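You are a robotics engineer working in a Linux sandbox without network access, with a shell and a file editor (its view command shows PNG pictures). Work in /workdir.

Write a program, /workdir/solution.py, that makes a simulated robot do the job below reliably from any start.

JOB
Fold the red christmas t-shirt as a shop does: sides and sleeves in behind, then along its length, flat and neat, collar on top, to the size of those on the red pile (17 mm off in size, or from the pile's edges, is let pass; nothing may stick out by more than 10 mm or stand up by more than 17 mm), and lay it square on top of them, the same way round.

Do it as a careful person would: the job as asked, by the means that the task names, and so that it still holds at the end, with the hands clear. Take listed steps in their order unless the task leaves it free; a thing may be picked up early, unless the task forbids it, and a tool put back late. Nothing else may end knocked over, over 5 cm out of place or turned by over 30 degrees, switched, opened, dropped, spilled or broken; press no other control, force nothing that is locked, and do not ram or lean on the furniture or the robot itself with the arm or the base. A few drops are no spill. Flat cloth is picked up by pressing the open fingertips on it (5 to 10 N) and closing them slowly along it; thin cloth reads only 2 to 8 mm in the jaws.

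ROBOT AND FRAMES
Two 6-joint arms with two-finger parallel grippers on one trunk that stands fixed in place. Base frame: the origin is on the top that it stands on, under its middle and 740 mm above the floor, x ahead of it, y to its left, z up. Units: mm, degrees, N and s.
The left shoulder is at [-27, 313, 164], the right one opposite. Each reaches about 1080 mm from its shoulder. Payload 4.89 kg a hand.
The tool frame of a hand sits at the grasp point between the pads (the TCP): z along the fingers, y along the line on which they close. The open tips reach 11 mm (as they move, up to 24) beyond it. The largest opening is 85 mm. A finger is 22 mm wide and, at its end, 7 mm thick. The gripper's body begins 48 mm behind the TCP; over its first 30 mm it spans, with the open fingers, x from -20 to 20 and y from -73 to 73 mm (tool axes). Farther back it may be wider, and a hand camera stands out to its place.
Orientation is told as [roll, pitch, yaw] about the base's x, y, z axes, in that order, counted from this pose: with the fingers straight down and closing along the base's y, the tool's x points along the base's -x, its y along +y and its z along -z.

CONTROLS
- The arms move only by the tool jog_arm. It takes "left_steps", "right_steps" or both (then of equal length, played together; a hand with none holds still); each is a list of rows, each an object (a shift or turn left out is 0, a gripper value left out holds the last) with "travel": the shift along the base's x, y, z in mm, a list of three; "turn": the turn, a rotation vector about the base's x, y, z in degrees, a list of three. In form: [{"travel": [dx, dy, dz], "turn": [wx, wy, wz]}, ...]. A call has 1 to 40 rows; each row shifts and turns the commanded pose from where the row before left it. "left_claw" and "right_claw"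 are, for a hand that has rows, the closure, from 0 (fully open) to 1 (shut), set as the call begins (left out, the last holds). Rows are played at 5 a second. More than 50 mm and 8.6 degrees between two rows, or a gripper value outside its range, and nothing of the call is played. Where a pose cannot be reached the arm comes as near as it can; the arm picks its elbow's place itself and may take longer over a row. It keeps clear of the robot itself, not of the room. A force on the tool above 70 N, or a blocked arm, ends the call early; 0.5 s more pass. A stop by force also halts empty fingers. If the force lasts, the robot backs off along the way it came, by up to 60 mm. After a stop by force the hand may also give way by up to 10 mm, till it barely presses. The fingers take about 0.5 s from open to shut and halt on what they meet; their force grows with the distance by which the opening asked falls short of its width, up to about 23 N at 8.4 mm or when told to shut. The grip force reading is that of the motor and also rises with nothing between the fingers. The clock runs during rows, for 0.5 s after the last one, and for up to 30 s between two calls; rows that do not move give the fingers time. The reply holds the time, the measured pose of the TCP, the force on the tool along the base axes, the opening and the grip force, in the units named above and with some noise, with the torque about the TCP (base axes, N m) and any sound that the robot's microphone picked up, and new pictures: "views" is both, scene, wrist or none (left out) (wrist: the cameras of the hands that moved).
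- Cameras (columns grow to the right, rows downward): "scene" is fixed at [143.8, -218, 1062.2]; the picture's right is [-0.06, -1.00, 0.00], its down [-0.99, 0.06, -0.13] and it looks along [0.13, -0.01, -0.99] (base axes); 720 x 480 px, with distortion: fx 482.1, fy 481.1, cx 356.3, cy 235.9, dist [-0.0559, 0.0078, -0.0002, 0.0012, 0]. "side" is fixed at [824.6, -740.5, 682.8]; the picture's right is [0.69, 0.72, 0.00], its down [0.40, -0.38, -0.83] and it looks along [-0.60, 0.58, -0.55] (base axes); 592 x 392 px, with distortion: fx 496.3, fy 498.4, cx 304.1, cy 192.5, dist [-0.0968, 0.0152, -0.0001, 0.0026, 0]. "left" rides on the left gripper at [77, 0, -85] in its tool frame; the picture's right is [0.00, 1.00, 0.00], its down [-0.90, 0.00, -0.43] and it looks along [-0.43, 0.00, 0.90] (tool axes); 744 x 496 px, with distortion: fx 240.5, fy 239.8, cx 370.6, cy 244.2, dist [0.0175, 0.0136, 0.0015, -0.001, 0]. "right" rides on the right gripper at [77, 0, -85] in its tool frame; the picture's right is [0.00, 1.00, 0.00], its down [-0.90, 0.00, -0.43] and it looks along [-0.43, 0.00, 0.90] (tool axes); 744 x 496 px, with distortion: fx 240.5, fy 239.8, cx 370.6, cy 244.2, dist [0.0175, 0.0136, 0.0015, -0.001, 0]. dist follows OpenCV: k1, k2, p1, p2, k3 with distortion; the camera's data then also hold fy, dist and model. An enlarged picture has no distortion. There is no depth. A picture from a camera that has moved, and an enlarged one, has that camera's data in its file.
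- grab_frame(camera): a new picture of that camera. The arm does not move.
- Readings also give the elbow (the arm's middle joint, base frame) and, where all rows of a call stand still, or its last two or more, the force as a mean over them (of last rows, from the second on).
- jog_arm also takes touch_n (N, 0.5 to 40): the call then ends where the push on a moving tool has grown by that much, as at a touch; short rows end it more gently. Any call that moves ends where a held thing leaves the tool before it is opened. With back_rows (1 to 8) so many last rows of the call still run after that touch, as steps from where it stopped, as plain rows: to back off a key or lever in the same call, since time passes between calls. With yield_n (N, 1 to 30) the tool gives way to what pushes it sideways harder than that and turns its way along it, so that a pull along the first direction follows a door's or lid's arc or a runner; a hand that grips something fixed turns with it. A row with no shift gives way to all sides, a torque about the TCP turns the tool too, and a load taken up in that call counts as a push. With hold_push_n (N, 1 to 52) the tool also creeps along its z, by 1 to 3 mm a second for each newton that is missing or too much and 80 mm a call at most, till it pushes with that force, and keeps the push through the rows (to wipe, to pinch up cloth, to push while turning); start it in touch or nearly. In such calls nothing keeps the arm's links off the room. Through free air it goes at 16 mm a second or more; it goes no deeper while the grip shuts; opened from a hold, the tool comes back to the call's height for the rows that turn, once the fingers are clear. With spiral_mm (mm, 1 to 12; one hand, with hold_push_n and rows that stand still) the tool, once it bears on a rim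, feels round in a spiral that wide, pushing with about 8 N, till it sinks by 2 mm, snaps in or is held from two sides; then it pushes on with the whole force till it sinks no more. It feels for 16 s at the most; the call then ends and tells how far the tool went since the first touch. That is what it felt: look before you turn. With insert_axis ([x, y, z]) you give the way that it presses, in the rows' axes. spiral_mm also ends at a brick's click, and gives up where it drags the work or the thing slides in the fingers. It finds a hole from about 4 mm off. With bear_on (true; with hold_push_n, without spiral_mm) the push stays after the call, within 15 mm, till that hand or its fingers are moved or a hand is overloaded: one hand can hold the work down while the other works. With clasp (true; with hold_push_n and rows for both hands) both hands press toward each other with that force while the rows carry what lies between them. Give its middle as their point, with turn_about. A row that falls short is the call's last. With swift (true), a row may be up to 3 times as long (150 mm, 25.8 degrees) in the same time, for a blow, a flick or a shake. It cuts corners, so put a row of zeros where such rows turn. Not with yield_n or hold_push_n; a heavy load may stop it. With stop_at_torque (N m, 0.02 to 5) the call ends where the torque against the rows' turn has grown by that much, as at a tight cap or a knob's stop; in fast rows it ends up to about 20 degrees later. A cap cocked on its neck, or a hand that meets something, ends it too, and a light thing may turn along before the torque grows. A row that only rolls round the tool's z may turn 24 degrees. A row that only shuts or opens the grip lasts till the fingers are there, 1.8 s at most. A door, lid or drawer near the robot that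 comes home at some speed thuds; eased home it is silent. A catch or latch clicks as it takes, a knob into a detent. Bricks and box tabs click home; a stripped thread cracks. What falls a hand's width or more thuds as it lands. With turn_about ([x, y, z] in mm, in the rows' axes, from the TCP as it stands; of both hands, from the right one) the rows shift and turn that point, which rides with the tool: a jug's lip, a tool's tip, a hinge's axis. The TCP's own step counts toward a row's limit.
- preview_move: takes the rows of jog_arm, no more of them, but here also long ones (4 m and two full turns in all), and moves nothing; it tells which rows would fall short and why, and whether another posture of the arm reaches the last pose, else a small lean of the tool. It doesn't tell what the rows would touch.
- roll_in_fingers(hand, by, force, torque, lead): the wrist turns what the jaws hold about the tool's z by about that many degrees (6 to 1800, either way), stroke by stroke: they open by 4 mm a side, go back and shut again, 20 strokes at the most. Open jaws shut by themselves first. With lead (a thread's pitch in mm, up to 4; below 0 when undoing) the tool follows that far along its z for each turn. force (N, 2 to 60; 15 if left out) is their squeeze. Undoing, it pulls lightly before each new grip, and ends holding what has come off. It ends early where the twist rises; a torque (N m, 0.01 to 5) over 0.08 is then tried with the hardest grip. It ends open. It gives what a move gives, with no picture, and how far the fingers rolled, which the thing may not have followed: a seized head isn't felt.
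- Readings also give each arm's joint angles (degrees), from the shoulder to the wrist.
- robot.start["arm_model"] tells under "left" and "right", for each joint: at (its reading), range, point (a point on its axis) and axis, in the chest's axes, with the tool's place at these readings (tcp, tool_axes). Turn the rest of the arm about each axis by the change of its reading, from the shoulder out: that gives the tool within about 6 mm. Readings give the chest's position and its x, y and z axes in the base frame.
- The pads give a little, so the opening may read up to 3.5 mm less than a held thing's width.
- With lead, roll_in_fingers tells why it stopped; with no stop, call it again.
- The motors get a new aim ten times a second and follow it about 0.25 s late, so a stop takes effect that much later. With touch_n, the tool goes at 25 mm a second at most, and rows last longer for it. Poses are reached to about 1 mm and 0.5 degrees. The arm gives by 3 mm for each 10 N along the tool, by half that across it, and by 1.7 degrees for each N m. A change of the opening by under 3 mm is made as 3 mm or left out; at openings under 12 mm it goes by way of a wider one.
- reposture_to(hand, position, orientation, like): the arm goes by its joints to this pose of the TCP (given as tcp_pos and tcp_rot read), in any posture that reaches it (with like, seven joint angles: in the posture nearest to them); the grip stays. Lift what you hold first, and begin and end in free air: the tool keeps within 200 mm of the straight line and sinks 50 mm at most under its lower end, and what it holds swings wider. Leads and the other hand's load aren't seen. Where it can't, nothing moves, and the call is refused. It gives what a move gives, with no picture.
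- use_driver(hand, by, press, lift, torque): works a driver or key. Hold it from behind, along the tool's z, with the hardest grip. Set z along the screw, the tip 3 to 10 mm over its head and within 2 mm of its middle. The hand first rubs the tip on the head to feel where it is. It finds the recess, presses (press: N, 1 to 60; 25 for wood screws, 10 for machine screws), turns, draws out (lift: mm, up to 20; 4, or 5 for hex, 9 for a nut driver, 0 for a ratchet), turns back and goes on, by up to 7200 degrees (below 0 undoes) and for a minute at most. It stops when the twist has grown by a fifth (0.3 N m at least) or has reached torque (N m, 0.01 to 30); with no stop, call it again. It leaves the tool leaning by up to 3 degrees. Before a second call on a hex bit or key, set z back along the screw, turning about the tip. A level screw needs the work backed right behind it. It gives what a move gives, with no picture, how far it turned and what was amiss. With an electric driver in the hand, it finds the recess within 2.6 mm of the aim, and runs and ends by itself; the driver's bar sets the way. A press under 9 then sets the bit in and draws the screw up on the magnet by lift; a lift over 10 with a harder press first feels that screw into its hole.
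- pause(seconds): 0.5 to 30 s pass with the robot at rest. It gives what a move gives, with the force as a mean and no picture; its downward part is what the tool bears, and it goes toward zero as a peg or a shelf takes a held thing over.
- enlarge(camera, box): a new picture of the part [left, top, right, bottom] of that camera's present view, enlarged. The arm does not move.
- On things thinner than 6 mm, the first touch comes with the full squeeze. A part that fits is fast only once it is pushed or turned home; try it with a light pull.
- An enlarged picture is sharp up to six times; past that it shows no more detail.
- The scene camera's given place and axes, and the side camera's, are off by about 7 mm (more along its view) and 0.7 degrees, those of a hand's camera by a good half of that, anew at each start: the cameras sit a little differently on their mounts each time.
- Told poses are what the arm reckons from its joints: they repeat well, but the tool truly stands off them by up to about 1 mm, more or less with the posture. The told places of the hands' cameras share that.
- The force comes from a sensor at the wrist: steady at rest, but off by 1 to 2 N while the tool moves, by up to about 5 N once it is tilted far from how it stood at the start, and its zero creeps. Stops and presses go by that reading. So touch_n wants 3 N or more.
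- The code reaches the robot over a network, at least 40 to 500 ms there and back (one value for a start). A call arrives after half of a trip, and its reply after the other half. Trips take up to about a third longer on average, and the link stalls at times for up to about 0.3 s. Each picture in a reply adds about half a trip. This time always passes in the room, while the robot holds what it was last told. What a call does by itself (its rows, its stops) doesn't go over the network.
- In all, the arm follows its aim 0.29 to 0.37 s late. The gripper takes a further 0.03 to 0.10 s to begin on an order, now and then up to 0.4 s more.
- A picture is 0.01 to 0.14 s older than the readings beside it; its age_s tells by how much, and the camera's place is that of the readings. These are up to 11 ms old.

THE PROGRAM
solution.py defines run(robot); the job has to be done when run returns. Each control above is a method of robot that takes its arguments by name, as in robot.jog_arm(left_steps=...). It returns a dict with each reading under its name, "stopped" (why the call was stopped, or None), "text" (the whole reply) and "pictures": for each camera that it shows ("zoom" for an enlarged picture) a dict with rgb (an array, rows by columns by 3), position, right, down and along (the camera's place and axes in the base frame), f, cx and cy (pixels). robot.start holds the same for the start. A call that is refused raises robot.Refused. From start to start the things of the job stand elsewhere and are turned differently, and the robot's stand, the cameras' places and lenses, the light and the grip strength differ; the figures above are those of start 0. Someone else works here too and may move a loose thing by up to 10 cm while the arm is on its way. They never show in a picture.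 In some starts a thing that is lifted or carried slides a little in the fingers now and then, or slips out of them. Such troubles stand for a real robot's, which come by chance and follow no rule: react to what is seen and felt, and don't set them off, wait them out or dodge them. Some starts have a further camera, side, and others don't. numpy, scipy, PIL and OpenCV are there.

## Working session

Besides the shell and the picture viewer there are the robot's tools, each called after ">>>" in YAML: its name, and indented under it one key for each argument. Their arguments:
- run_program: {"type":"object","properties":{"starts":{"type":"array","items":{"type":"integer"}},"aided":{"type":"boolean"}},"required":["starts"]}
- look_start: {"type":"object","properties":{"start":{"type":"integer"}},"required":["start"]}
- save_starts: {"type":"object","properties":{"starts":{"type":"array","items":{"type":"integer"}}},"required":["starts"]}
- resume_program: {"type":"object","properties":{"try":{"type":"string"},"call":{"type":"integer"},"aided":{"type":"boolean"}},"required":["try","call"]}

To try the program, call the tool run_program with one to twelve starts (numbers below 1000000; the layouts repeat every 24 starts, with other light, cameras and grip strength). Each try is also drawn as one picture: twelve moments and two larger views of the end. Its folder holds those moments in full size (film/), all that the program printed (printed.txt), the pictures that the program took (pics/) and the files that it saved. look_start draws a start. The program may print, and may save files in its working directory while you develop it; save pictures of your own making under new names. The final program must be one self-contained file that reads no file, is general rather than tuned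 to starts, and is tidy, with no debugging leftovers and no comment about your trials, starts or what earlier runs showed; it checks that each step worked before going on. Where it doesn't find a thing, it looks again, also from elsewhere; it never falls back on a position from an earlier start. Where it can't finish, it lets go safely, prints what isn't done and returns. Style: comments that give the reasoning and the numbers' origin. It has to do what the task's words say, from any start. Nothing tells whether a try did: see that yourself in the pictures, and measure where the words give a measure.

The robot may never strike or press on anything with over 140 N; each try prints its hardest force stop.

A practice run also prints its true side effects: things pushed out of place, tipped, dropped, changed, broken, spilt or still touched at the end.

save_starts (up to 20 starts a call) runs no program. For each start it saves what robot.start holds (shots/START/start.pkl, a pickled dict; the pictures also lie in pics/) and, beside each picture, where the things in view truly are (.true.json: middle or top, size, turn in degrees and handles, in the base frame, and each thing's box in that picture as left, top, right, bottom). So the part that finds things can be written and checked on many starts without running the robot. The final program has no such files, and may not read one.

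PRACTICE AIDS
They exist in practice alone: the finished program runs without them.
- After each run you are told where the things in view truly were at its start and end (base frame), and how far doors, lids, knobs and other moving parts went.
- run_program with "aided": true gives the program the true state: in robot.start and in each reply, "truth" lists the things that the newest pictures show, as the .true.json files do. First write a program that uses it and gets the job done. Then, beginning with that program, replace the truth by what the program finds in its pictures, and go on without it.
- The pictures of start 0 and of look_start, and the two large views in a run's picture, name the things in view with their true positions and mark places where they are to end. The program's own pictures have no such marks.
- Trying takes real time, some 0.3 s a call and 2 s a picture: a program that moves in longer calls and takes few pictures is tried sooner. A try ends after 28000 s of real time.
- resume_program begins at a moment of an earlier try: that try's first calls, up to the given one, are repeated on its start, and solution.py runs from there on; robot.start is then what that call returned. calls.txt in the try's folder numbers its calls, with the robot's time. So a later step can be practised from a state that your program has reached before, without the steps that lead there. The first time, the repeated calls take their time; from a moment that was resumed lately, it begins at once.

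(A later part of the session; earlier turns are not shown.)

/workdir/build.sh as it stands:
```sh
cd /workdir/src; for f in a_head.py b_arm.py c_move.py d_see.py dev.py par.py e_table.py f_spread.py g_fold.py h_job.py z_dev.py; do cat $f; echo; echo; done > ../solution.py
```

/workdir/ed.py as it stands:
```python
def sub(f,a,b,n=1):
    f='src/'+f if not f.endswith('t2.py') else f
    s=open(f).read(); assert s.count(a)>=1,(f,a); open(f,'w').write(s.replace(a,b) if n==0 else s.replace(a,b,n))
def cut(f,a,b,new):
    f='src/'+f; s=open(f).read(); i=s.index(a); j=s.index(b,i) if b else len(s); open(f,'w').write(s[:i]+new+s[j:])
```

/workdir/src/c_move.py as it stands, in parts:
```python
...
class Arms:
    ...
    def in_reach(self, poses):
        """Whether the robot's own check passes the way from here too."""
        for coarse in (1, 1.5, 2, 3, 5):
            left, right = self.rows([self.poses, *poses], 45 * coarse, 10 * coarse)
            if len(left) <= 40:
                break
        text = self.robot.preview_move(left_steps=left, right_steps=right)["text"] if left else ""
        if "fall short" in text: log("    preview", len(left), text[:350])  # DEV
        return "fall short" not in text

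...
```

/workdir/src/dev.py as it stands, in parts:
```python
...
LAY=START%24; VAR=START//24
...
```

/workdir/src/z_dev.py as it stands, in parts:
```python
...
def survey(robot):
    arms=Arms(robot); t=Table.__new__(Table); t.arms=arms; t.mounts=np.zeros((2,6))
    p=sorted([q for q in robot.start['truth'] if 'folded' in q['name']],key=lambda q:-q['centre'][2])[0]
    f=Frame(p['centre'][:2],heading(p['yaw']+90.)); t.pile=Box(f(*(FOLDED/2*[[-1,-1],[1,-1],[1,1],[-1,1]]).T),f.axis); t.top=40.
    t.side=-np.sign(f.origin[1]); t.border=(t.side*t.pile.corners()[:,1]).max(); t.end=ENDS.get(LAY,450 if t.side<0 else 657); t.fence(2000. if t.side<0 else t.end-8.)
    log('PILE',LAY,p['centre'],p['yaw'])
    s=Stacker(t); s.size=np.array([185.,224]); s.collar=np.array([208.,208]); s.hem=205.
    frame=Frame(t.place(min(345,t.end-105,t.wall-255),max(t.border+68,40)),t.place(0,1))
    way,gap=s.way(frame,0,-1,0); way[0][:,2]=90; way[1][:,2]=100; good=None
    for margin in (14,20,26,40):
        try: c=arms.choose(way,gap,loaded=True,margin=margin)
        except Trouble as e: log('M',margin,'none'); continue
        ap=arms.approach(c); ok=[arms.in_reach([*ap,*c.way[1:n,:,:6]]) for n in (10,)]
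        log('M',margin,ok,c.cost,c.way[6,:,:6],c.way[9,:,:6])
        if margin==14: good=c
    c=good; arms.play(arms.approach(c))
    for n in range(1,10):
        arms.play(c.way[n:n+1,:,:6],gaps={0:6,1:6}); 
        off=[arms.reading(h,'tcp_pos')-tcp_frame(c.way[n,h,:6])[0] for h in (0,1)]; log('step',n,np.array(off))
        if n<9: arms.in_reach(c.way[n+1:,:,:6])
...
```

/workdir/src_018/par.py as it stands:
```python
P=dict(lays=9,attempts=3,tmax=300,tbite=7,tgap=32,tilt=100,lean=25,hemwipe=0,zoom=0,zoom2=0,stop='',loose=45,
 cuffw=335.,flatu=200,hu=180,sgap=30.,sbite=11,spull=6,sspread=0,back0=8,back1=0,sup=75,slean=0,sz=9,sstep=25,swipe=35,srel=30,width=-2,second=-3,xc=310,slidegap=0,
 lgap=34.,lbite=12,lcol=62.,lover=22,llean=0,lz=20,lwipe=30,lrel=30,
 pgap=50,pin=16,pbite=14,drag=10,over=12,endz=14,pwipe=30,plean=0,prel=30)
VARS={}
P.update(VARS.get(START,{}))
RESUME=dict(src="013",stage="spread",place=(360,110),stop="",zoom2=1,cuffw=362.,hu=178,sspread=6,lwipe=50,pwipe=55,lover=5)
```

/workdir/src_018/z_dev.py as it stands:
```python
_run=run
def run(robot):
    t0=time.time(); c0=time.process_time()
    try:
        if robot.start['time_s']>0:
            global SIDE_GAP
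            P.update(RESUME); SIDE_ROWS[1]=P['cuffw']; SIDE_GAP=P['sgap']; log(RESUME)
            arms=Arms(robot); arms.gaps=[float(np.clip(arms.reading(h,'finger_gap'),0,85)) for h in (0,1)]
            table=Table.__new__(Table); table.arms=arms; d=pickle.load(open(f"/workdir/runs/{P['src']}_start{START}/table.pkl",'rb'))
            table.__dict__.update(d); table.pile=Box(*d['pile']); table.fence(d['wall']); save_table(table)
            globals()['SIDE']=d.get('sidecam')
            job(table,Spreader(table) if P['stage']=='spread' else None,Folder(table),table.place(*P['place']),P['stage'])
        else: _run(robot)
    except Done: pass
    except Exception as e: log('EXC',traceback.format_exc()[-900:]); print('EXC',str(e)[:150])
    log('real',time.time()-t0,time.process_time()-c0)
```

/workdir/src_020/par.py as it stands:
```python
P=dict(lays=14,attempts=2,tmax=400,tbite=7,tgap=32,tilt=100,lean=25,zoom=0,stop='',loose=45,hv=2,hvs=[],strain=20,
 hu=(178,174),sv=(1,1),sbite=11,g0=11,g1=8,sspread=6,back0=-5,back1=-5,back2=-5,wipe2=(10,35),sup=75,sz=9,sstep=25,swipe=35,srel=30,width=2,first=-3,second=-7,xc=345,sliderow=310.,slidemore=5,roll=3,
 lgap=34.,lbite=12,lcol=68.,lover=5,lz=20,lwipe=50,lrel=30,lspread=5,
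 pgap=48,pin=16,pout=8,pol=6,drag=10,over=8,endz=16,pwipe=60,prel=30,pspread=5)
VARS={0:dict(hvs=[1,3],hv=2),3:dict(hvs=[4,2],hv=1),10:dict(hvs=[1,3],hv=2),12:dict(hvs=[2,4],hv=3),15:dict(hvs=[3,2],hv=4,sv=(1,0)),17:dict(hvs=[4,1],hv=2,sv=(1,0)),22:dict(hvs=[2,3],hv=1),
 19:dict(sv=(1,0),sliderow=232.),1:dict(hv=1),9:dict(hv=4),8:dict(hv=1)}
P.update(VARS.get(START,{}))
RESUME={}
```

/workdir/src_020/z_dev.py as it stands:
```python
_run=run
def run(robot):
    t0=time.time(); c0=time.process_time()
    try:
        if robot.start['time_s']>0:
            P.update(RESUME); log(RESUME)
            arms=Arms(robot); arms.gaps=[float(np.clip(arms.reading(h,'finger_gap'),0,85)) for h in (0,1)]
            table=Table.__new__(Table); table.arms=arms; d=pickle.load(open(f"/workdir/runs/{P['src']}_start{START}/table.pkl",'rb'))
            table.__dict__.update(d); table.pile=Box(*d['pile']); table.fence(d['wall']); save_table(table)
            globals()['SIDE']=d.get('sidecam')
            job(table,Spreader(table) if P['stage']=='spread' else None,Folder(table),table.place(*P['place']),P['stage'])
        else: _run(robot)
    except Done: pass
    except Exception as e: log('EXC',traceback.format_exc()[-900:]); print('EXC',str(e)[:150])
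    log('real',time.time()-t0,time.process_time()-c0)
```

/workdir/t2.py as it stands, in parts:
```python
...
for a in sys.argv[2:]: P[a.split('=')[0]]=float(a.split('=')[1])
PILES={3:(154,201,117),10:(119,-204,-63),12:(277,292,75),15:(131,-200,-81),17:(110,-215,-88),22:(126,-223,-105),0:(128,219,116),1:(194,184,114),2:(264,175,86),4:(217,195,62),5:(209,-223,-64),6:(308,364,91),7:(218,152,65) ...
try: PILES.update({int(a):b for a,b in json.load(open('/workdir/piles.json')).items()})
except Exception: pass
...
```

>>> run_program:
  starts: [0,3,8,9,10,13,15,17,18,22,1,23]
  aided: true

```text
start 0: the program ran to its end; ended at 0 s after 0 calls; force stops 0; side effects: none; picture: runs/021_start0/film.png
truly, at the start (base frame, mm): red christmas t-shirt middle [228.0, -138.0, 26.0], its own corners (two of the hem, then the upper outer ends) [[211.0, -130.0, 1.0], [241.0, -189.0, 1.0], [260.0, -227.0, 5.0], [167.0, -60.0, 1.0]], the middle of its top edge [220.0, -252.0, 1.0], 24% lying open
truly, at the end (base frame, mm): red christmas t-shirt middle [228.0, -138.0, 26.0], its own corners (two of the hem, then the upper outer ends) [[211.0, -130.0, 1.0], [241.0, -189.0, 1.0], [260.0, -227.0, 5.0], [167.0, -60.0, 1.0]], the middle of its top edge [220.0, -252.0, 1.0], 24% lying open
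EXC list index out of range

start 3: the program ran to its end; ended at 0 s after 0 calls; force stops 0; side effects: none; picture: runs/021_start3/film.png
truly, at the start (base frame, mm): red christmas t-shirt middle [191.0, -65.0, 26.0], its own corners (two of the hem, then the upper outer ends) [[175.0, -55.0, 1.0], [197.0, -118.0, 1.0], [212.0, -157.0, 5.0], [140.0, 20.0, 1.0]], the middle of its top edge [170.0, -178.0, 1.0], 24% lying open
truly, at the end (base frame, mm): red christmas t-shirt middle [191.0, -65.0, 26.0], its own corners (two of the hem, then the upper outer ends) [[175.0, -55.0, 1.0], [197.0, -118.0, 1.0], [212.0, -157.0, 5.0], [140.0, 20.0, 1.0]], the middle of its top edge [170.0, -178.0, 1.0], 24% lying open
EXC list index out of range

start 8: the program ran to its end; ended at 0 s after 0 calls; force stops 0; side effects: none; picture: runs/021_start8/film.png
truly, at the start (base frame, mm): red christmas t-shirt middle [227.0, 110.0, 26.0], its own corners (two of the hem, then the upper outer ends) [[243.0, 100.0, 1.0], [221.0, 163.0, 1.0], [206.0, 202.0, 5.0], [278.0, 25.0, 1.0]], the middle of its top edge [248.0, 223.0, 1.0], 24% lying open
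truly, at the end (base frame, mm): red christmas t-shirt middle [227.0, 110.0, 26.0], its own corners (two of the hem, then the upper outer ends) [[243.0, 100.0, 1.0], [221.0, 163.0, 1.0], [206.0, 202.0, 5.0], [278.0, 25.0, 1.0]], the middle of its top edge [248.0, 223.0, 1.0], 24% lying open
EXC list index out of range

start 9: the program ran to its end; ended at 0 s after 0 calls; force stops 0; side effects: none; picture: runs/021_start9/film.png
truly, at the start (base frame, mm): red christmas t-shirt middle [218.0, 116.0, 26.0], its own corners (two of the hem, then the upper outer ends) [[235.0, 108.0, 1.0], [206.0, 168.0, 1.0], [188.0, 206.0, 5.0], [277.0, 37.0, 1.0]], the middle of its top edge [228.0, 231.0, 1.0], 24% lying open
truly, at the end (base frame, mm): red christmas t-shirt middle [218.0, 116.0, 26.0], its own corners (two of the hem, then the upper outer ends) [[235.0, 108.0, 1.0], [206.0, 168.0, 1.0], [188.0, 206.0, 5.0], [277.0, 37.0, 1.0]], the middle of its top edge [228.0, 231.0, 1.0], 24% lying open
EXC list index out of range

start 10: the program ran to its end; ended at 0 s after 0 calls; force stops 0; side effects: none; picture: runs/021_start10/film.png
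truly, at the start (base frame, mm): red christmas t-shirt middle [186.0, 91.0, 26.0], its own corners (two of the hem, then the upper outer ends) [[204.0, 85.0, 1.0], [167.0, 141.0, 1.0], [144.0, 176.0, 5.0], [255.0, 21.0, 1.0]], the middle of its top edge [180.0, 206.0, 1.0], 24% lying open
truly, at the end (base frame, mm): red christmas t-shirt middle [186.0, 91.0, 26.0], its own corners (two of the hem, then the upper outer ends) [[204.0, 85.0, 1.0], [167.0, 141.0, 1.0], [144.0, 176.0, 5.0], [255.0, 21.0, 1.0]], the middle of its top edge [180.0, 206.0, 1.0], 24% lying open
EXC list index out of range

start 13: the program ran to its end; ended at 34 s after 27 calls; force stops 0; side effects: none; picture: runs/021_start13/film.png
truly, at the start (base frame, mm): red christmas t-shirt middle [123.0, 162.0, 26.0], its own corners (two of the hem, then the upper outer ends) [[139.0, 152.0, 1.0], [116.0, 215.0, 1.0], [101.0, 254.0, 5.0], [175.0, 78.0, 1.0]], the middle of its top edge [143.0, 275.0, 1.0], 24% lying open; folded red t-shirt middle [176.0, -175.0, 31.0], turned -72.0 degrees; folded red t-shirt middle [185.0, -165.0, 10.0], turned -74.0 degrees
truly, at the end (base frame, mm): red christmas t-shirt middle [123.0, 162.0, 26.0], its own corners (two of the hem, then the upper outer ends) [[139.0, 152.0, 1.0], [116.0, 215.0, 1.0], [101.0, 254.0, 5.0], [175.0, 78.0, 1.0]], the middle of its top edge [143.0, 275.0, 1.0], 24% lying open; folded red t-shirt middle [176.0, -175.0, 31.0], turned -72.0 degrees; folded red t-shirt middle [185.0, -165.0, 10.0], turned -74.0 degrees

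start 15: the program ran to its end; ended at 0 s after 0 calls; force stops 0; side effects: none; picture: runs/021_start15/film.png
truly, at the start (base frame, mm): red christmas t-shirt middle [184.0, 138.0, 26.0], its own corners (two of the hem, then the upper outer ends) [[202.0, 133.0, 1.0], [162.0, 187.0, 1.0], [137.0, 220.0, 5.0], [257.0, 72.0, 1.0]], the middle of its top edge [172.0, 252.0, 1.0], 24% lying open
truly, at the end (base frame, mm): red christmas t-shirt middle [184.0, 138.0, 26.0], its own corners (two of the hem, then the upper outer ends) [[202.0, 133.0, 1.0], [162.0, 187.0, 1.0], [137.0, 220.0, 5.0], [257.0, 72.0, 1.0]], the middle of its top edge [172.0, 252.0, 1.0], 24% lying open
EXC list index out of range

start 17: the program ran to its end; ended at 0 s after 0 calls; force stops 0; side effects: none; picture: runs/021_start17/film.png
truly, at the start (base frame, mm): red christmas t-shirt middle [220.0, 128.0, 26.0], its own corners (two of the hem, then the upper outer ends) [[238.0, 123.0, 1.0], [199.0, 177.0, 1.0], [173.0, 210.0, 5.0], [293.0, 62.0, 1.0]], the middle of its top edge [207.0, 242.0, 1.0], 24% lying open
truly, at the end (base frame, mm): red christmas t-shirt middle [220.0, 128.0, 26.0], its own corners (two of the hem, then the upper outer ends) [[238.0, 123.0, 1.0], [199.0, 177.0, 1.0], [173.0, 210.0, 5.0], [293.0, 62.0, 1.0]], the middle of its top edge [207.0, 242.0, 1.0], 24% lying open
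EXC list index out of range

start 18: the program ran to its end; ended at 0 s after 0 calls; force stops 0; side effects: none; picture: runs/021_start18/film.png
truly, at the start (base frame, mm): red christmas t-shirt middle [191.0, 17.0, 26.0], its own corners (two of the hem, then the upper outer ends) [[208.0, 11.0, 1.0], [173.0, 68.0, 1.0], [151.0, 103.0, 5.0], [258.0, -55.0, 1.0]], the middle of its top edge [188.0, 132.0, 1.0], 24% lying open
truly, at the end (base frame, mm): red christmas t-shirt middle [191.0, 17.0, 26.0], its own corners (two of the hem, then the upper outer ends) [[208.0, 11.0, 1.0], [173.0, 68.0, 1.0], [151.0, 103.0, 5.0], [258.0, -55.0, 1.0]], the middle of its top edge [188.0, 132.0, 1.0], 24% lying open
EXC list index out of range

start 22: the program ran to its end; ended at 0 s after 0 calls; force stops 0; side effects: none; picture: runs/021_start22/film.png
truly, at the start (base frame, mm): red christmas t-shirt middle [158.0, 199.0, 26.0], its own corners (two of the hem, then the upper outer ends) [[172.0, 186.0, 1.0], [164.0, 253.0, 1.0], [158.0, 294.0, 5.0], [190.0, 106.0, 1.0]], the middle of its top edge [203.0, 305.0, 1.0], 24% lying open
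truly, at the end (base frame, mm): red christmas t-shirt middle [158.0, 199.0, 26.0], its own corners (two of the hem, then the upper outer ends) [[172.0, 186.0, 1.0], [164.0, 253.0, 1.0], [158.0, 294.0, 5.0], [190.0, 106.0, 1.0]], the middle of its top edge [203.0, 305.0, 1.0], 24% lying open
EXC list index out of range

start 1: the program ran to its end; ended at 0 s after 0 calls; force stops 0; side effects: none; picture: runs/021_start1/film.png
truly, at the start (base frame, mm): red christmas t-shirt middle [124.0, -143.0, 26.0], its own corners (two of the hem, then the upper outer ends) [[105.0, -142.0, 1.0], [155.0, -186.0, 1.0], [187.0, -214.0, 5.0], [39.0, -93.0, 1.0]], the middle of its top edge [160.0, -252.0, 1.0], 24% lying open
truly, at the end (base frame, mm): red christmas t-shirt middle [124.0, -143.0, 26.0], its own corners (two of the hem, then the upper outer ends) [[105.0, -142.0, 1.0], [155.0, -186.0, 1.0], [187.0, -214.0, 5.0], [39.0, -93.0, 1.0]], the middle of its top edge [160.0, -252.0, 1.0], 24% lying open
EXC list index out of range

start 23: the program ran to its end; ended at 28 s after 27 calls; force stops 0; side effects: none; picture: runs/021_start23/film.png
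truly, at the start (base frame, mm): red christmas t-shirt middle [208.0, 193.0, 26.0], its own corners (two of the hem, then the upper outer ends) [[224.0, 184.0, 1.0], [199.0, 246.0, 1.0], [183.0, 285.0, 5.0], [262.0, 110.0, 1.0]], the middle of its top edge [225.0, 307.0, 1.0], 24% lying open; folded red t-shirt middle [264.0, -119.0, 31.0], turned -109.0 degrees; folded red t-shirt middle [273.0, -117.0, 10.0], turned -111.0 degrees
truly, at the end (base frame, mm): red christmas t-shirt middle [208.0, 193.0, 26.0], its own corners (two of the hem, then the upper outer ends) [[224.0, 184.0, 1.0], [199.0, 246.0, 1.0], [183.0, 285.0, 5.0], [262.0, 110.0, 1.0]], the middle of its top edge [225.0, 307.0, 1.0], 24% lying open; folded red t-shirt middle [264.0, -119.0, 31.0], turned -109.0 degrees; folded red t-shirt middle [273.0, -117.0, 10.0], turned -111.0 degrees
```

```bash
cd /workdir; python3 - <<'EOF'
from ed import *
sub('z_dev.py',"""    p=sorted([q for q in robot.start['truth'] if 'folded' in q['name']],key=lambda q:-q['centre'][2])[0]
""","""    q=PILES[LAY]; p=dict(centre=q,yaw=q[2])
""")
sub('z_dev.py','ENDS=','PILES={3:(154,201,117),10:(119,-204,-63),12:(277,292,75),15:(131,-200,-81),17:(110,-215,-88),22:(126,-223,-105),0:(128,219,116),1:(194,184,114),2:(264,175,86),4:(217,195,62),5:(209,-223,-64),6:(308,364,91),7:(218,152,65),8:(145,-207,-95),9:(134,-227,-90),11:(197,-207,-83),13:(176,-175,-72),14:(251,-272,-74),16:(267,-276,-99),18:(90,-170,-90),19:(297,217,88),20:(264,-224,-70),21:(282,212,102),23:(264,-119,-109)}\nENDS=')
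EOF
sh build.sh; grep -v "^    T\|^   [a-z]" runs/021_start13/log.txt | cut -c1-420
```

```text
PILE 13 [176, -175, 31] -72.0
choice 43.6 [1, 0] 4
M 14 [True] 43.6 [[36, -139, 208, -72, -2, 7], [84, -287, 208, 108, 35, 41]] [[218, -80, 54, -72, -2, 4], [266, -228, 54, 108, 10, 15]]
choice 57.0 [1, 0] 4
M 20 [True] 57.0 [[36, -139, 208, -72, -0, 7], [84, -287, 208, 108, 39, 39]] [[218, -80, 54, -72, -2, 5], [266, -228, 54, 108, 12, 14]]
choice 78.4 [1, 0] 3
M 26 [True] 78.4 [[36, -139, 208, -72, -1, 9], [84, -287, 208, 108, 36, 43]] [[218, -80, 54, -72, -2, 5], [266, -228, 54, 108, 12, 16]]
choice 203.1 [1, 0] 2
M 40 [True] 203.1 [[36, -139, 208, -81, 0, 19], [84, -287, 208, 106, 42, 67]] [[218, -80, 54, -72, -3, 8], [266, -228, 54, 108, 15, 15]]
   <module>/survey 15.7 | [365,234,90,-172,24,-1] F[0,0,2] 43.6/0 | [215,234,90,4,8,4] F[0,1,0] 43.6/0
   <module>/survey 17.0 | [365,203,100,-178,20,-4] F[0,0,1] 6.8/0 | [215,203,100,0,4,-3] F[0,0,-1] 5.2/0
step 1 [[-0.36, 0.47, -0.16], [0.23, 0.33, 0.7]]
   <module>/survey 18.8 | [365,143,170,-180,16,1] F[0,0,1] 6.8/0 | [215,143,170,0,3,-3] F[0,0,0] 5.2/0
step 2 [[-0.16, 0.8, 0.09], [0.09, -0.1, -0.03]]
   <module>/survey 20.6 | [365,100,263,-180,11,6] F[0,0,0] 6.8/0 | [215,100,263,0,5,-3] F[0,0,0] 5.2/0
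step 3 [[0.47, 0.27, 0.3], [0.49, 0.27, 0.91]]
   <module>/survey 23.9 | [219,5,263,-126,2,14] F[0,0,0] 6.8/0 | [131,-117,263,54,23,10] F[1,1,0] 5.2/0
step 4 [[0.11, 0.53, 0.09], [0.33, 0.84, 0.34]]
   <module>/survey 27.4 | [36,-139,258,-72,-1,9] F[0,0,0] 6.8/0 | [84,-287,258,108,39,41] F[1,2,0] 5.2/0
step 5 [[-0.15, 0.85, 0.18], [0.58, 0.64, -0]]
   <module>/survey 29.1 | [36,-139,208,-72,-2,7] F[-1,0,0] 6.8/0 | [84,-287,208,108,35,41] F[2,2,1] 5.2/0
step 6 [[0.15, 0.6, -0.22], [0.24, 0.64, 0.29]]
   <module>/survey 30.8 | [87,-122,178,-72,-2,6] F[0,0,0] 6.8/0 | [135,-270,178,108,27,33] F[0,1,1] 5.2/0
step 7 [[0.22, 0.73, 0.04], [1.13, 0.44, 0.11]]
   <module>/survey 32.5 | [161,-98,113,-72,-2,5] F[0,0,0] 6.8/0 | [209,-246,113,108,15,21] F[0,1,0] 5.2/0
step 8 [[0.72, 1.06, 0.55], [0.45, 0.17, 0.15]]
   <module>/survey 34.2 | [218,-80,54,-72,-2,4] F[0,0,0] 6.8/0 | [266,-228,54,108,10,15] F[0,0,1] 5.2/0
step 9 [[0.56, 0.91, -0.12], [0.91, 0.02, 0.13]]
real 39.2 6.6
```

>>> run_program:
  starts: [0,3,8,9,10,15,17,18,22,1,4,7]
  aided: true

```text
start 0: the program ran to its end; ended at 35 s after 27 calls; force stops 0; side effects: none; picture: runs/022_start0/film.png
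truly, at the start (base frame, mm): red christmas t-shirt middle [228.0, -138.0, 26.0], its own corners (two of the hem, then the upper outer ends) [[211.0, -130.0, 1.0], [241.0, -189.0, 1.0], [260.0, -227.0, 5.0], [167.0, -60.0, 1.0]], the middle of its top edge [220.0, -252.0, 1.0], 24% lying open
truly, at the end (base frame, mm): red christmas t-shirt middle [228.0, -138.0, 26.0], its own corners (two of the hem, then the upper outer ends) [[211.0, -130.0, 1.0], [241.0, -189.0, 1.0], [260.0, -227.0, 5.0], [167.0, -60.0, 1.0]], the middle of its top edge [220.0, -252.0, 1.0], 24% lying open; folded red t-shirt middle [128.0, 219.0, 31.0], turned 116.0 degrees; folded red t-shirt middle [121.0, 214.0, 10.0], turned 114.0 degrees

start 3: the program ran to its end; ended at 44 s after 27 calls; force stops 0; side effects: none; picture: runs/022_start3/film.png
truly, at the start (base frame, mm): red christmas t-shirt middle [191.0, -65.0, 26.0], its own corners (two of the hem, then the upper outer ends) [[175.0, -55.0, 1.0], [197.0, -118.0, 1.0], [212.0, -157.0, 5.0], [140.0, 20.0, 1.0]], the middle of its top edge [170.0, -178.0, 1.0], 24% lying open
truly, at the end (base frame, mm): red christmas t-shirt middle [191.0, -65.0, 26.0], its own corners (two of the hem, then the upper outer ends) [[175.0, -55.0, 1.0], [197.0, -118.0, 1.0], [212.0, -157.0, 5.0], [140.0, 20.0, 1.0]], the middle of its top edge [170.0, -178.0, 1.0], 24% lying open; folded red t-shirt middle [154.0, 201.0, 31.0], turned 117.0 degrees; folded red t-shirt middle [147.0, 197.0, 10.0], turned 115.0 degrees

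start 8: the program ran to its end; ended at 26 s after 27 calls; force stops 0; side effects: none; picture: runs/022_start8/film.png
truly, at the start (base frame, mm): red christmas t-shirt middle [227.0, 110.0, 26.0], its own corners (two of the hem, then the upper outer ends) [[243.0, 100.0, 1.0], [221.0, 163.0, 1.0], [206.0, 202.0, 5.0], [278.0, 25.0, 1.0]], the middle of its top edge [248.0, 223.0, 1.0], 24% lying open
truly, at the end (base frame, mm): red christmas t-shirt middle [227.0, 110.0, 26.0], its own corners (two of the hem, then the upper outer ends) [[243.0, 100.0, 1.0], [221.0, 163.0, 1.0], [206.0, 202.0, 5.0], [278.0, 25.0, 1.0]], the middle of its top edge [248.0, 223.0, 1.0], 24% lying open; folded red t-shirt middle [145.0, -207.0, 31.0], turned -95.0 degrees; folded red t-shirt middle [155.0, -209.0, 10.0], turned -98.0 degrees

start 9: the program ran to its end; ended at 26 s after 27 calls; force stops 0; side effects: none; picture: runs/022_start9/film.png
truly, at the start (base frame, mm): red christmas t-shirt middle [218.0, 116.0, 26.0], its own corners (two of the hem, then the upper outer ends) [[235.0, 108.0, 1.0], [206.0, 168.0, 1.0], [188.0, 206.0, 5.0], [277.0, 37.0, 1.0]], the middle of its top edge [228.0, 231.0, 1.0], 24% lying open
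truly, at the end (base frame, mm): red christmas t-shirt middle [218.0, 116.0, 26.0], its own corners (two of the hem, then the upper outer ends) [[235.0, 108.0, 1.0], [206.0, 168.0, 1.0], [188.0, 206.0, 5.0], [277.0, 37.0, 1.0]], the middle of its top edge [228.0, 231.0, 1.0], 24% lying open; folded red t-shirt middle [134.0, -227.0, 31.0], turned -90.0 degrees; folded red t-shirt middle [144.0, -224.0, 10.0], turned -92.0 degrees

start 10: the program ran to its end; ended at 0 s after 0 calls; force stops 0; side effects: none; picture: runs/022_start10/film.png
truly, at the start (base frame, mm): red christmas t-shirt middle [186.0, 91.0, 26.0], its own corners (two of the hem, then the upper outer ends) [[204.0, 85.0, 1.0], [167.0, 141.0, 1.0], [144.0, 176.0, 5.0], [255.0, 21.0, 1.0]], the middle of its top edge [180.0, 206.0, 1.0], 24% lying open
truly, at the end (base frame, mm): red christmas t-shirt middle [186.0, 91.0, 26.0], its own corners (two of the hem, then the upper outer ends) [[204.0, 85.0, 1.0], [167.0, 141.0, 1.0], [144.0, 176.0, 5.0], [255.0, 21.0, 1.0]], the middle of its top edge [180.0, 206.0, 1.0], 24% lying open
EXC 'NoneType' object has no attribute 'way'

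start 15: the program ran to its end; ended at 23 s after 23 calls; force stops 0; side effects: none; picture: runs/022_start15/film.png
truly, at the start (base frame, mm): red christmas t-shirt middle [184.0, 138.0, 26.0], its own corners (two of the hem, then the upper outer ends) [[202.0, 133.0, 1.0], [162.0, 187.0, 1.0], [137.0, 220.0, 5.0], [257.0, 72.0, 1.0]], the middle of its top edge [172.0, 252.0, 1.0], 24% lying open
truly, at the end (base frame, mm): red christmas t-shirt middle [184.0, 138.0, 26.0], its own corners (two of the hem, then the upper outer ends) [[202.0, 133.0, 1.0], [162.0, 187.0, 1.0], [137.0, 220.0, 5.0], [257.0, 72.0, 1.0]], the middle of its top edge [172.0, 252.0, 1.0], 24% lying open; folded red t-shirt middle [131.0, -199.0, 31.0], turned -81.0 degrees; folded red t-shirt middle [142.0, -187.0, 10.0], turned -84.0 degrees
EXC a place is out of reach

start 17: the program ran to its end; ended at 27 s after 27 calls; force stops 0; side effects: none; picture: runs/022_start17/film.png
truly, at the start (base frame, mm): red christmas t-shirt middle [220.0, 128.0, 26.0], its own corners (two of the hem, then the upper outer ends) [[238.0, 123.0, 1.0], [199.0, 177.0, 1.0], [173.0, 210.0, 5.0], [293.0, 62.0, 1.0]], the middle of its top edge [207.0, 242.0, 1.0], 24% lying open
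truly, at the end (base frame, mm): red christmas t-shirt middle [220.0, 128.0, 26.0], its own corners (two of the hem, then the upper outer ends) [[238.0, 123.0, 1.0], [199.0, 177.0, 1.0], [173.0, 210.0, 5.0], [293.0, 62.0, 1.0]], the middle of its top edge [207.0, 242.0, 1.0], 24% lying open; folded red t-shirt middle [106.0, -210.0, 31.0], turned -87.0 degrees; folded red t-shirt middle [117.0, -204.0, 10.0], turned -89.0 degrees

start 18: the program ran to its end; ended at 28 s after 27 calls; force stops 0; side effects: none; picture: runs/022_start18/film.png
truly, at the start (base frame, mm): red christmas t-shirt middle [191.0, 17.0, 26.0], its own corners (two of the hem, then the upper outer ends) [[208.0, 11.0, 1.0], [173.0, 68.0, 1.0], [151.0, 103.0, 5.0], [258.0, -55.0, 1.0]], the middle of its top edge [188.0, 132.0, 1.0], 24% lying open
truly, at the end (base frame, mm): red christmas t-shirt middle [191.0, 17.0, 26.0], its own corners (two of the hem, then the upper outer ends) [[208.0, 11.0, 1.0], [173.0, 68.0, 1.0], [151.0, 103.0, 5.0], [258.0, -55.0, 1.0]], the middle of its top edge [188.0, 132.0, 1.0], 24% lying open; folded red t-shirt middle [81.0, -209.0, 31.0], turned -75.0 degrees; folded red t-shirt middle [91.0, -197.0, 10.0], turned -78.0 degrees

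start 22: the program ran to its end; ended at 34 s after 27 calls; force stops 0; side effects: none; picture: runs/022_start22/film.png
truly, at the start (base frame, mm): red christmas t-shirt middle [158.0, 199.0, 26.0], its own corners (two of the hem, then the upper outer ends) [[172.0, 186.0, 1.0], [164.0, 253.0, 1.0], [158.0, 294.0, 5.0], [190.0, 106.0, 1.0]], the middle of its top edge [203.0, 305.0, 1.0], 24% lying open
truly, at the end (base frame, mm): red christmas t-shirt middle [158.0, 199.0, 26.0], its own corners (two of the hem, then the upper outer ends) [[172.0, 186.0, 1.0], [164.0, 253.0, 1.0], [158.0, 294.0, 5.0], [190.0, 106.0, 1.0]], the middle of its top edge [203.0, 305.0, 1.0], 24% lying open; folded red t-shirt middle [126.0, -223.0, 31.0], turned -105.0 degrees; folded red t-shirt middle [135.0, -223.0, 10.0], turned -107.0 degrees

start 1: the program ran to its end; ended at 32 s after 27 calls; force stops 0; side effects: none; picture: runs/022_start1/film.png
truly, at the start (base frame, mm): red christmas t-shirt middle [124.0, -143.0, 26.0], its own corners (two of the hem, then the upper outer ends) [[105.0, -142.0, 1.0], [155.0, -186.0, 1.0], [187.0, -214.0, 5.0], [39.0, -93.0, 1.0]], the middle of its top edge [160.0, -252.0, 1.0], 24% lying open
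truly, at the end (base frame, mm): red christmas t-shirt middle [124.0, -143.0, 26.0], its own corners (two of the hem, then the upper outer ends) [[105.0, -142.0, 1.0], [155.0, -186.0, 1.0], [187.0, -214.0, 5.0], [39.0, -93.0, 1.0]], the middle of its top edge [160.0, -252.0, 1.0], 24% lying open; folded red t-shirt middle [194.0, 184.0, 31.0], turned 114.0 degrees; folded red t-shirt middle [186.0, 177.0, 10.0], turned 111.0 degrees

start 4: the program ran to its end; ended at 36 s after 27 calls; force stops 0; side effects: none; picture: runs/022_start4/film.png
truly, at the start (base frame, mm): red christmas t-shirt middle [137.0, -179.0, 26.0], its own corners (two of the hem, then the upper outer ends) [[121.0, -167.0, 1.0], [138.0, -232.0, 1.0], [149.0, -273.0, 5.0], [94.0, -90.0, 1.0]], the middle of its top edge [105.0, -289.0, 1.0], 24% lying open; folded red t-shirt middle [217.0, 195.0, 31.0], turned 62.0 degrees; folded red t-shirt middle [208.0, 191.0, 10.0], turned 59.0 degrees
truly, at the end (base frame, mm): red christmas t-shirt middle [137.0, -179.0, 26.0], its own corners (two of the hem, then the upper outer ends) [[121.0, -167.0, 1.0], [138.0, -232.0, 1.0], [149.0, -273.0, 5.0], [94.0, -90.0, 1.0]], the middle of its top edge [105.0, -289.0, 1.0], 24% lying open; folded red t-shirt middle [217.0, 195.0, 31.0], turned 62.0 degrees; folded red t-shirt middle [208.0, 191.0, 10.0], turned 59.0 degrees

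start 7: the program ran to its end; ended at 40 s after 27 calls; force stops 0; side effects: none; picture: runs/022_start7/film.png
truly, at the start (base frame, mm): red christmas t-shirt middle [176.0, -181.0, 26.0], its own corners (two of the hem, then the upper outer ends) [[158.0, -178.0, 1.0], [201.0, -229.0, 1.0], [228.0, -261.0, 5.0], [99.0, -120.0, 1.0]], the middle of its top edge [196.0, -295.0, 1.0], 24% lying open; folded red t-shirt middle [218.0, 152.0, 31.0], turned 65.0 degrees; folded red t-shirt middle [209.0, 148.0, 10.0], turned 62.0 degrees
truly, at the end (base frame, mm): red christmas t-shirt middle [176.0, -181.0, 26.0], its own corners (two of the hem, then the upper outer ends) [[158.0, -178.0, 1.0], [201.0, -229.0, 1.0], [228.0, -261.0, 5.0], [99.0, -120.0, 1.0]], the middle of its top edge [196.0, -295.0, 1.0], 24% lying open; folded red t-shirt middle [218.0, 152.0, 31.0], turned 65.0 degrees; folded red t-shirt middle [209.0, 148.0, 10.0], turned 62.0 degrees
```

```bash
cd /workdir; for k in 0 3 8 9 10 15 17 18 22 1 4 7; do grep -E "^(PILE|M |    preview|short|EXC|[A-Za-z]*Error|Trouble)" runs/022_start$k/log.txt | sed 's/fall short/FS/; s/ //g' | cut -c1-230; done
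```

```text
PILE0(128,219,116)116
M14[True]55.7[[204,342,208,-64,17,-47],[272,203,208,118,34,-35]][[32,259,54,-64,-4,-32],[100,119,54,116,11,-9]]
M20[True]66.0[[204,342,208,-64,13,-52],[272,203,208,120,37,-38]][[32,259,54,-64,-7,-31],[100,119,54,116,11,-9]]
M26[True]75.7[[204,342,208,-64,15,-52],[272,203,208,122,43,-40]][[32,259,54,-64,-8,-32],[100,119,54,116,12,-10]]
M40[True]161.8[[204,342,208,-63,-12,-68],[272,203,208,120,53,-40]][[32,259,54,-64,-1,-38],[100,119,54,116,18,-19]]
PILE3(154,201,117)117
M14[True]40.9[[227,326,208,-63,19,-36],[298,187,208,117,28,-26]][[57,239,54,-63,1,-30],[128,100,54,117,10,-9]]
M20[True]47.6[[227,326,208,-63,20,-36],[298,187,208,117,29,-30]][[57,239,54,-63,-2,-31],[128,100,54,117,11,-9]]
M26[True]55.6[[227,326,208,-63,19,-40],[298,187,208,118,32,-33]][[57,239,54,-63,-2,-32],[128,100,54,117,14,-12]]
M40[True]83.0[[227,326,208,-63,22,-40],[298,187,208,118,39,-43]][[57,239,54,-63,-3,-36],[128,100,54,117,20,-18]]
PILE8(145,-207,-95)-95
M14[True]48.1[[30,-119,208,-95,-5,37],[17,-274,208,85,-1,39]][[221,-136,54,-95,-3,18],[207,-290,54,85,13,26]]
M20[True]58.8[[30,-119,208,-95,-1,39],[17,-274,208,85,-3,40]][[221,-136,54,-95,-3,18],[207,-290,54,85,15,25]]
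preview30righthandwouldFS:row25,26(row25:thearmwouldmeettheotherarm;shortby25.0mmand12.0degrees;anotherpostureofthearmreachesthelastpose)
M26[False]71.1[[30,-119,208,84,11,41],[17,-274,208,85,-10,33]][[221,-136,54,85,-8,20],[207,-290,54,85,21,23]]
M40[True]214.3[[30,-119,208,-91,27,46],[17,-274,208,84,-15,32]][[221,-136,54,-95,-3,31],[207,-290,54,85,19,28]]
PILE9(134,-227,-90)-90
M14[True]77.9[[12,-149,208,-90,1,41],[12,-305,208,90,-5,41]][[203,-149,54,-90,-7,16],[203,-305,54,90,18,26]]
M20[True]91.6[[12,-149,208,-95,4,46],[12,-305,208,86,-8,46]][[203,-149,54,-90,-9,39],[203,-305,54,90,8,37]]
M26[True]104.4[[12,-149,208,-97,7,44],[12,-305,208,84,-18,44]][[203,-149,54,-90,-2,46],[203,-305,54,90,-5,41]]
M40[True]608.5[[12,-149,208,-98,28,50],[12,-305,208,84,-32,42]][[203,-149,54,-90,-7,41],[203,-305,54,90,26,36]]
PILE10(119,-204,-63)-63
M14none
M20none
M26none
M40none
EXCTraceback(mostrecentcalllast):
AttributeError:'NoneType'objecthasnoattribute'way'
PILE15(131,-200,-81)-81
preview37righthandwouldFS:row32,33(row32:thearmwouldmeettheotherarm;shortby10.0mmand4.0degrees;anotherpostureofthearmreachesthelastpose)
M14[False]50.8[[-2,-142,208,-90,7,31],[23,-296,208,100,-8,36]][[187,-112,54,-81,-3,9],[211,-266,54,99,13,23]]
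preview39righthandwouldFS:row34,35(row34:thearmwouldmeettheotherarm;shortby24.0mmand10.0degrees;anotherpostureofthearmreachesthelastpose)
M20[False]61.8[[-2,-142,208,-89,11,29],[23,-296,208,99,-11,36]][[187,-112,54,-81,-4,12],[211,-266,54,99,15,24]]
M26[True]82.8[[-2,-142,208,-94,14,38],[23,-296,208,99,-10,41]][[187,-112,54,-81,-3,13],[211,-266,54,99,14,26]]
preview38righthandwouldFS:row29,30,31,32,33,34,35,36,37,38(row29:thearmwouldmeettheotherarm;shortby14.0mmand15.0degrees;anotherpostureofthearmreachesthelastpose)
M40[False]463.7[[-2,-142,208,-96,17,26],[23,-296,208,93,-20,34]][[187,-112,54,-81,-7,12],[211,-266,54,99,26,28]]
preview30lefthandwouldFS:row26,27(row26:thearmwouldmeettheotherarm;shortby22.0mmand3.0degrees;noclearposturereachesthelastposefromhere)
preview27lefthandwouldFS:row23,24(row23:thearmwouldmeettheotherarm;shortby22.0mmand3.0degrees;noclearposturereachesthelastposefromhere;itdoeswiththetoolturnedby[5,-29,5]degreesaboutthebaseaxes)
preview24lefthandwouldFS:row20,21(row20:thearmwouldmeettheotherarm;shortby22.0mmand3.0degrees;noclearposturereachesthelastposefromhere;itdoeswiththetoolturnedby[-18,-24,3]degreesaboutthebaseaxes)
preview17lefthandwouldFS:row13,14(row13:thearmwouldmeettheotherarm;shortby18.0mmand3.0degrees;noclearposturereachesthelastposefromhere;itdoeswiththetoolturnedby[-2,15,-2]degreesaboutthebaseaxes)
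preview10lefthandwouldFS:row6(row6:thearmwouldmeettheotherarm;shortby15.0mmand2.0degrees;anotherpostureofthearmreachesthelastpose)
preview8lefthandwouldFS:row4(row4:thearmwouldmeettheotherarm;shortby15.0mmand2.0degrees;anotherpostureofthearmreachesthelastpose)
short[[-25.9,-4.6,14.6,-3.8,4.8,0.6],[-34.8,-5.3,18.4,0.3,-16.3,-7.6]]
EXCTraceback(mostrecentcalllast):
PILE17(110,-215,-88)-88
M14[True]61.0[[-15,-142,208,-100,10,39],[-9,-297,208,90,2,41]][[176,-135,54,-88,-6,21],[182,-290,54,92,10,31]]
M20[True]81.3[[-15,-142,208,-102,12,39],[-9,-297,208,89,-2,41]][[176,-135,54,-88,-7,33],[182,-290,54,92,8,34]]
M26[True]69.4[[-15,-142,208,-95,11,21],[-9,-297,208,88,-19,37]][[176,-135,54,-88,10,41],[182,-290,54,92,-16,42]]
M40[True]345.3[[-15,-142,208,-97,27,26],[-9,-297,208,89,-25,30]][[176,-135,54,-88,3,38],[182,-290,54,92,19,36]]
PILE18(90,-170,-90)-90
M14[True]46.8[[-32,-92,208,-85,22,21],[-32,-248,208,90,6,32]][[159,-92,54,-90,1,24],[159,-248,54,90,11,26]]
M20[True]32.4[[-32,-92,208,-97,15,6],[-32,-248,208,90,-10,23]][[159,-92,54,-90,13,10],[159,-248,54,90,-19,32]]
M26[True]43.3[[-32,-92,208,-95,20,7],[-32,-248,208,90,-13,25]][[159,-92,54,-90,11,15],[159,-248,54,90,-23,33]]
M40[True]185.6[[-32,-92,208,-90,32,5],[-32,-248,208,90,-19,6]][[159,-92,54,-90,7,47],[159,-248,54,90,5,38]]
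PILE22(126,-223,-105)-105
M14[True]29.5[[28,-116,208,75,8,5],[-12,-267,208,75,-15,27]][[213,-166,54,75,8,6],[173,-316,54,75,-19,44]]
M20[True]33.0[[28,-116,208,75,9,7],[-12,-267,208,75,-16,27]][[213,-166,54,74,11,9],[173,-316,54,75,-20,45]]
M26[True]39.8[[28,-116,208,75,13,7],[-12,-267,208,75,-17,27]][[213,-166,54,75,20,11],[173,-316,54,75,-19,47]]
M40[True]210.5[[28,-116,208,75,26,11],[-12,-267,208,77,-23,16]][[213,-166,54,74,43,21],[173,-316,54,68,-8,49]]
PILE1(194,184,114)114
M14[True]20.3[[274,305,208,114,24,-7],[337,163,208,114,1,-10]][[99,227,54,115,30,-11],[163,85,54,114,2,-12]]
M20[True]28.9[[274,305,208,113,25,-9],[337,163,208,113,9,-15]][[99,227,54,113,26,-19],[163,85,54,113,19,-16]]
M26[True]30.3[[274,305,208,114,26,-2],[337,163,208,114,7,-13]][[99,227,54,113,36,-6],[163,85,54,113,10,-13]]
M40[True]57.3[[274,305,208,-66,15,-32],[337,163,208,114,29,-28]][[99,227,54,-66,5,-33],[163,85,54,114,21,-22]]
PILE4(217,195,62)62
M14[True]16.5[[288,69,208,-118,-12,-6],[361,206,208,62,14,-6]][[120,159,54,-118,-16,-8],[193,296,54,62,18,-9]]
M20[True]21.2[[361,206,208,-118,11,-9],[288,69,208,62,1,-1]][[193,296,54,-118,16,-22],[120,159,54,62,2,-7]]
M26[True]25.5[[361,206,208,-118,12,-10],[288,69,208,62,2,-0]][[193,296,54,-118,16,-23],[120,159,54,63,3,-9]]
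M40[True]37.7[[361,206,208,-118,14,-10],[288,69,208,62,-0,-2]][[193,296,54,-118,17,-26],[120,159,54,63,3,-15]]
PILE7(218,152,65)65
M14[True]7.8[[296,30,208,65,-12,1],[361,171,208,65,14,-2]][[123,111,54,65,-12,2],[188,252,54,65,19,-6]]
M20[True]9.9[[296,30,208,65,-12,1],[361,171,208,65,15,-3]][[123,111,54,65,-13,1],[188,252,54,65,21,-7]]
M26[True]12.3[[361,171,208,-115,10,-7],[296,30,208,65,1,0]][[188,252,54,-115,17,-15],[123,111,54,65,-0,0]]
M40[True]19.8[[361,171,208,-115,13,-7],[296,30,208,65,-0,1]][[188,252,54,-115,20,-15],[123,111,54,65,-1,-2]]
```

```bash
cd /workdir; ls; wc -l src/*.py; cat src/par.py; cat build.sh
```

```text
arm.py
build.sh
coll.py
dbg.py
dry.sh
ds.py
e1.py
e10.py
e11.py
e12.py
e13.py
e2.py
e3.py
e4.py
e5.py
e6.py
e7.py
e8.py
e9.py
ed.py
fake.py
fit.pkl
fit0.py
fit1.py
fit2.py
last.sh
lg.py
lib0.py
lib1.py
lib2.py
mont.py
pics
runs
sheet.py
shots
solution.py
src
src_018
src_020
start0
t1.py
t10.py
t11.py
t12.py
t13.py
t14.py
t15.py
t16.py
t17.py
t2.py
t3.py
t4.py
t5.py
t6.py
t7.py
t8.py
t9.py
tr.sh
util.py
v
   46 src/a_head.py
  199 src/b_arm.py
  272 src/c_move.py
  312 src/d_see.py
   56 src/dev.py
  167 src/e_table.py
  277 src/f_spread.py
  303 src/g_fold.py
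   33 src/h_job.py
    4 src/par.py
   31 src/z_dev.py
 1700 total
P=dict(lays=14,attempts=2,tmax=400,stop='',loose=45,hgap=28,hbite=8,width=3,first=-4,second=-7,longer=2,lnear=3,lwipe=50,
 sweep=1,pol=6,drag=10,over=8,endz=14,pwipe=60,prel=30,pleast=5.5,hleast=4.5,relay=1,survey=1)
VARS={}
P.update(VARS.get(START,{}))
cd /workdir/src; for f in a_head.py b_arm.py c_move.py d_see.py dev.py par.py e_table.py f_spread.py g_fold.py h_job.py z_dev.py; do cat $f; echo; echo; done > ../solution.py
```

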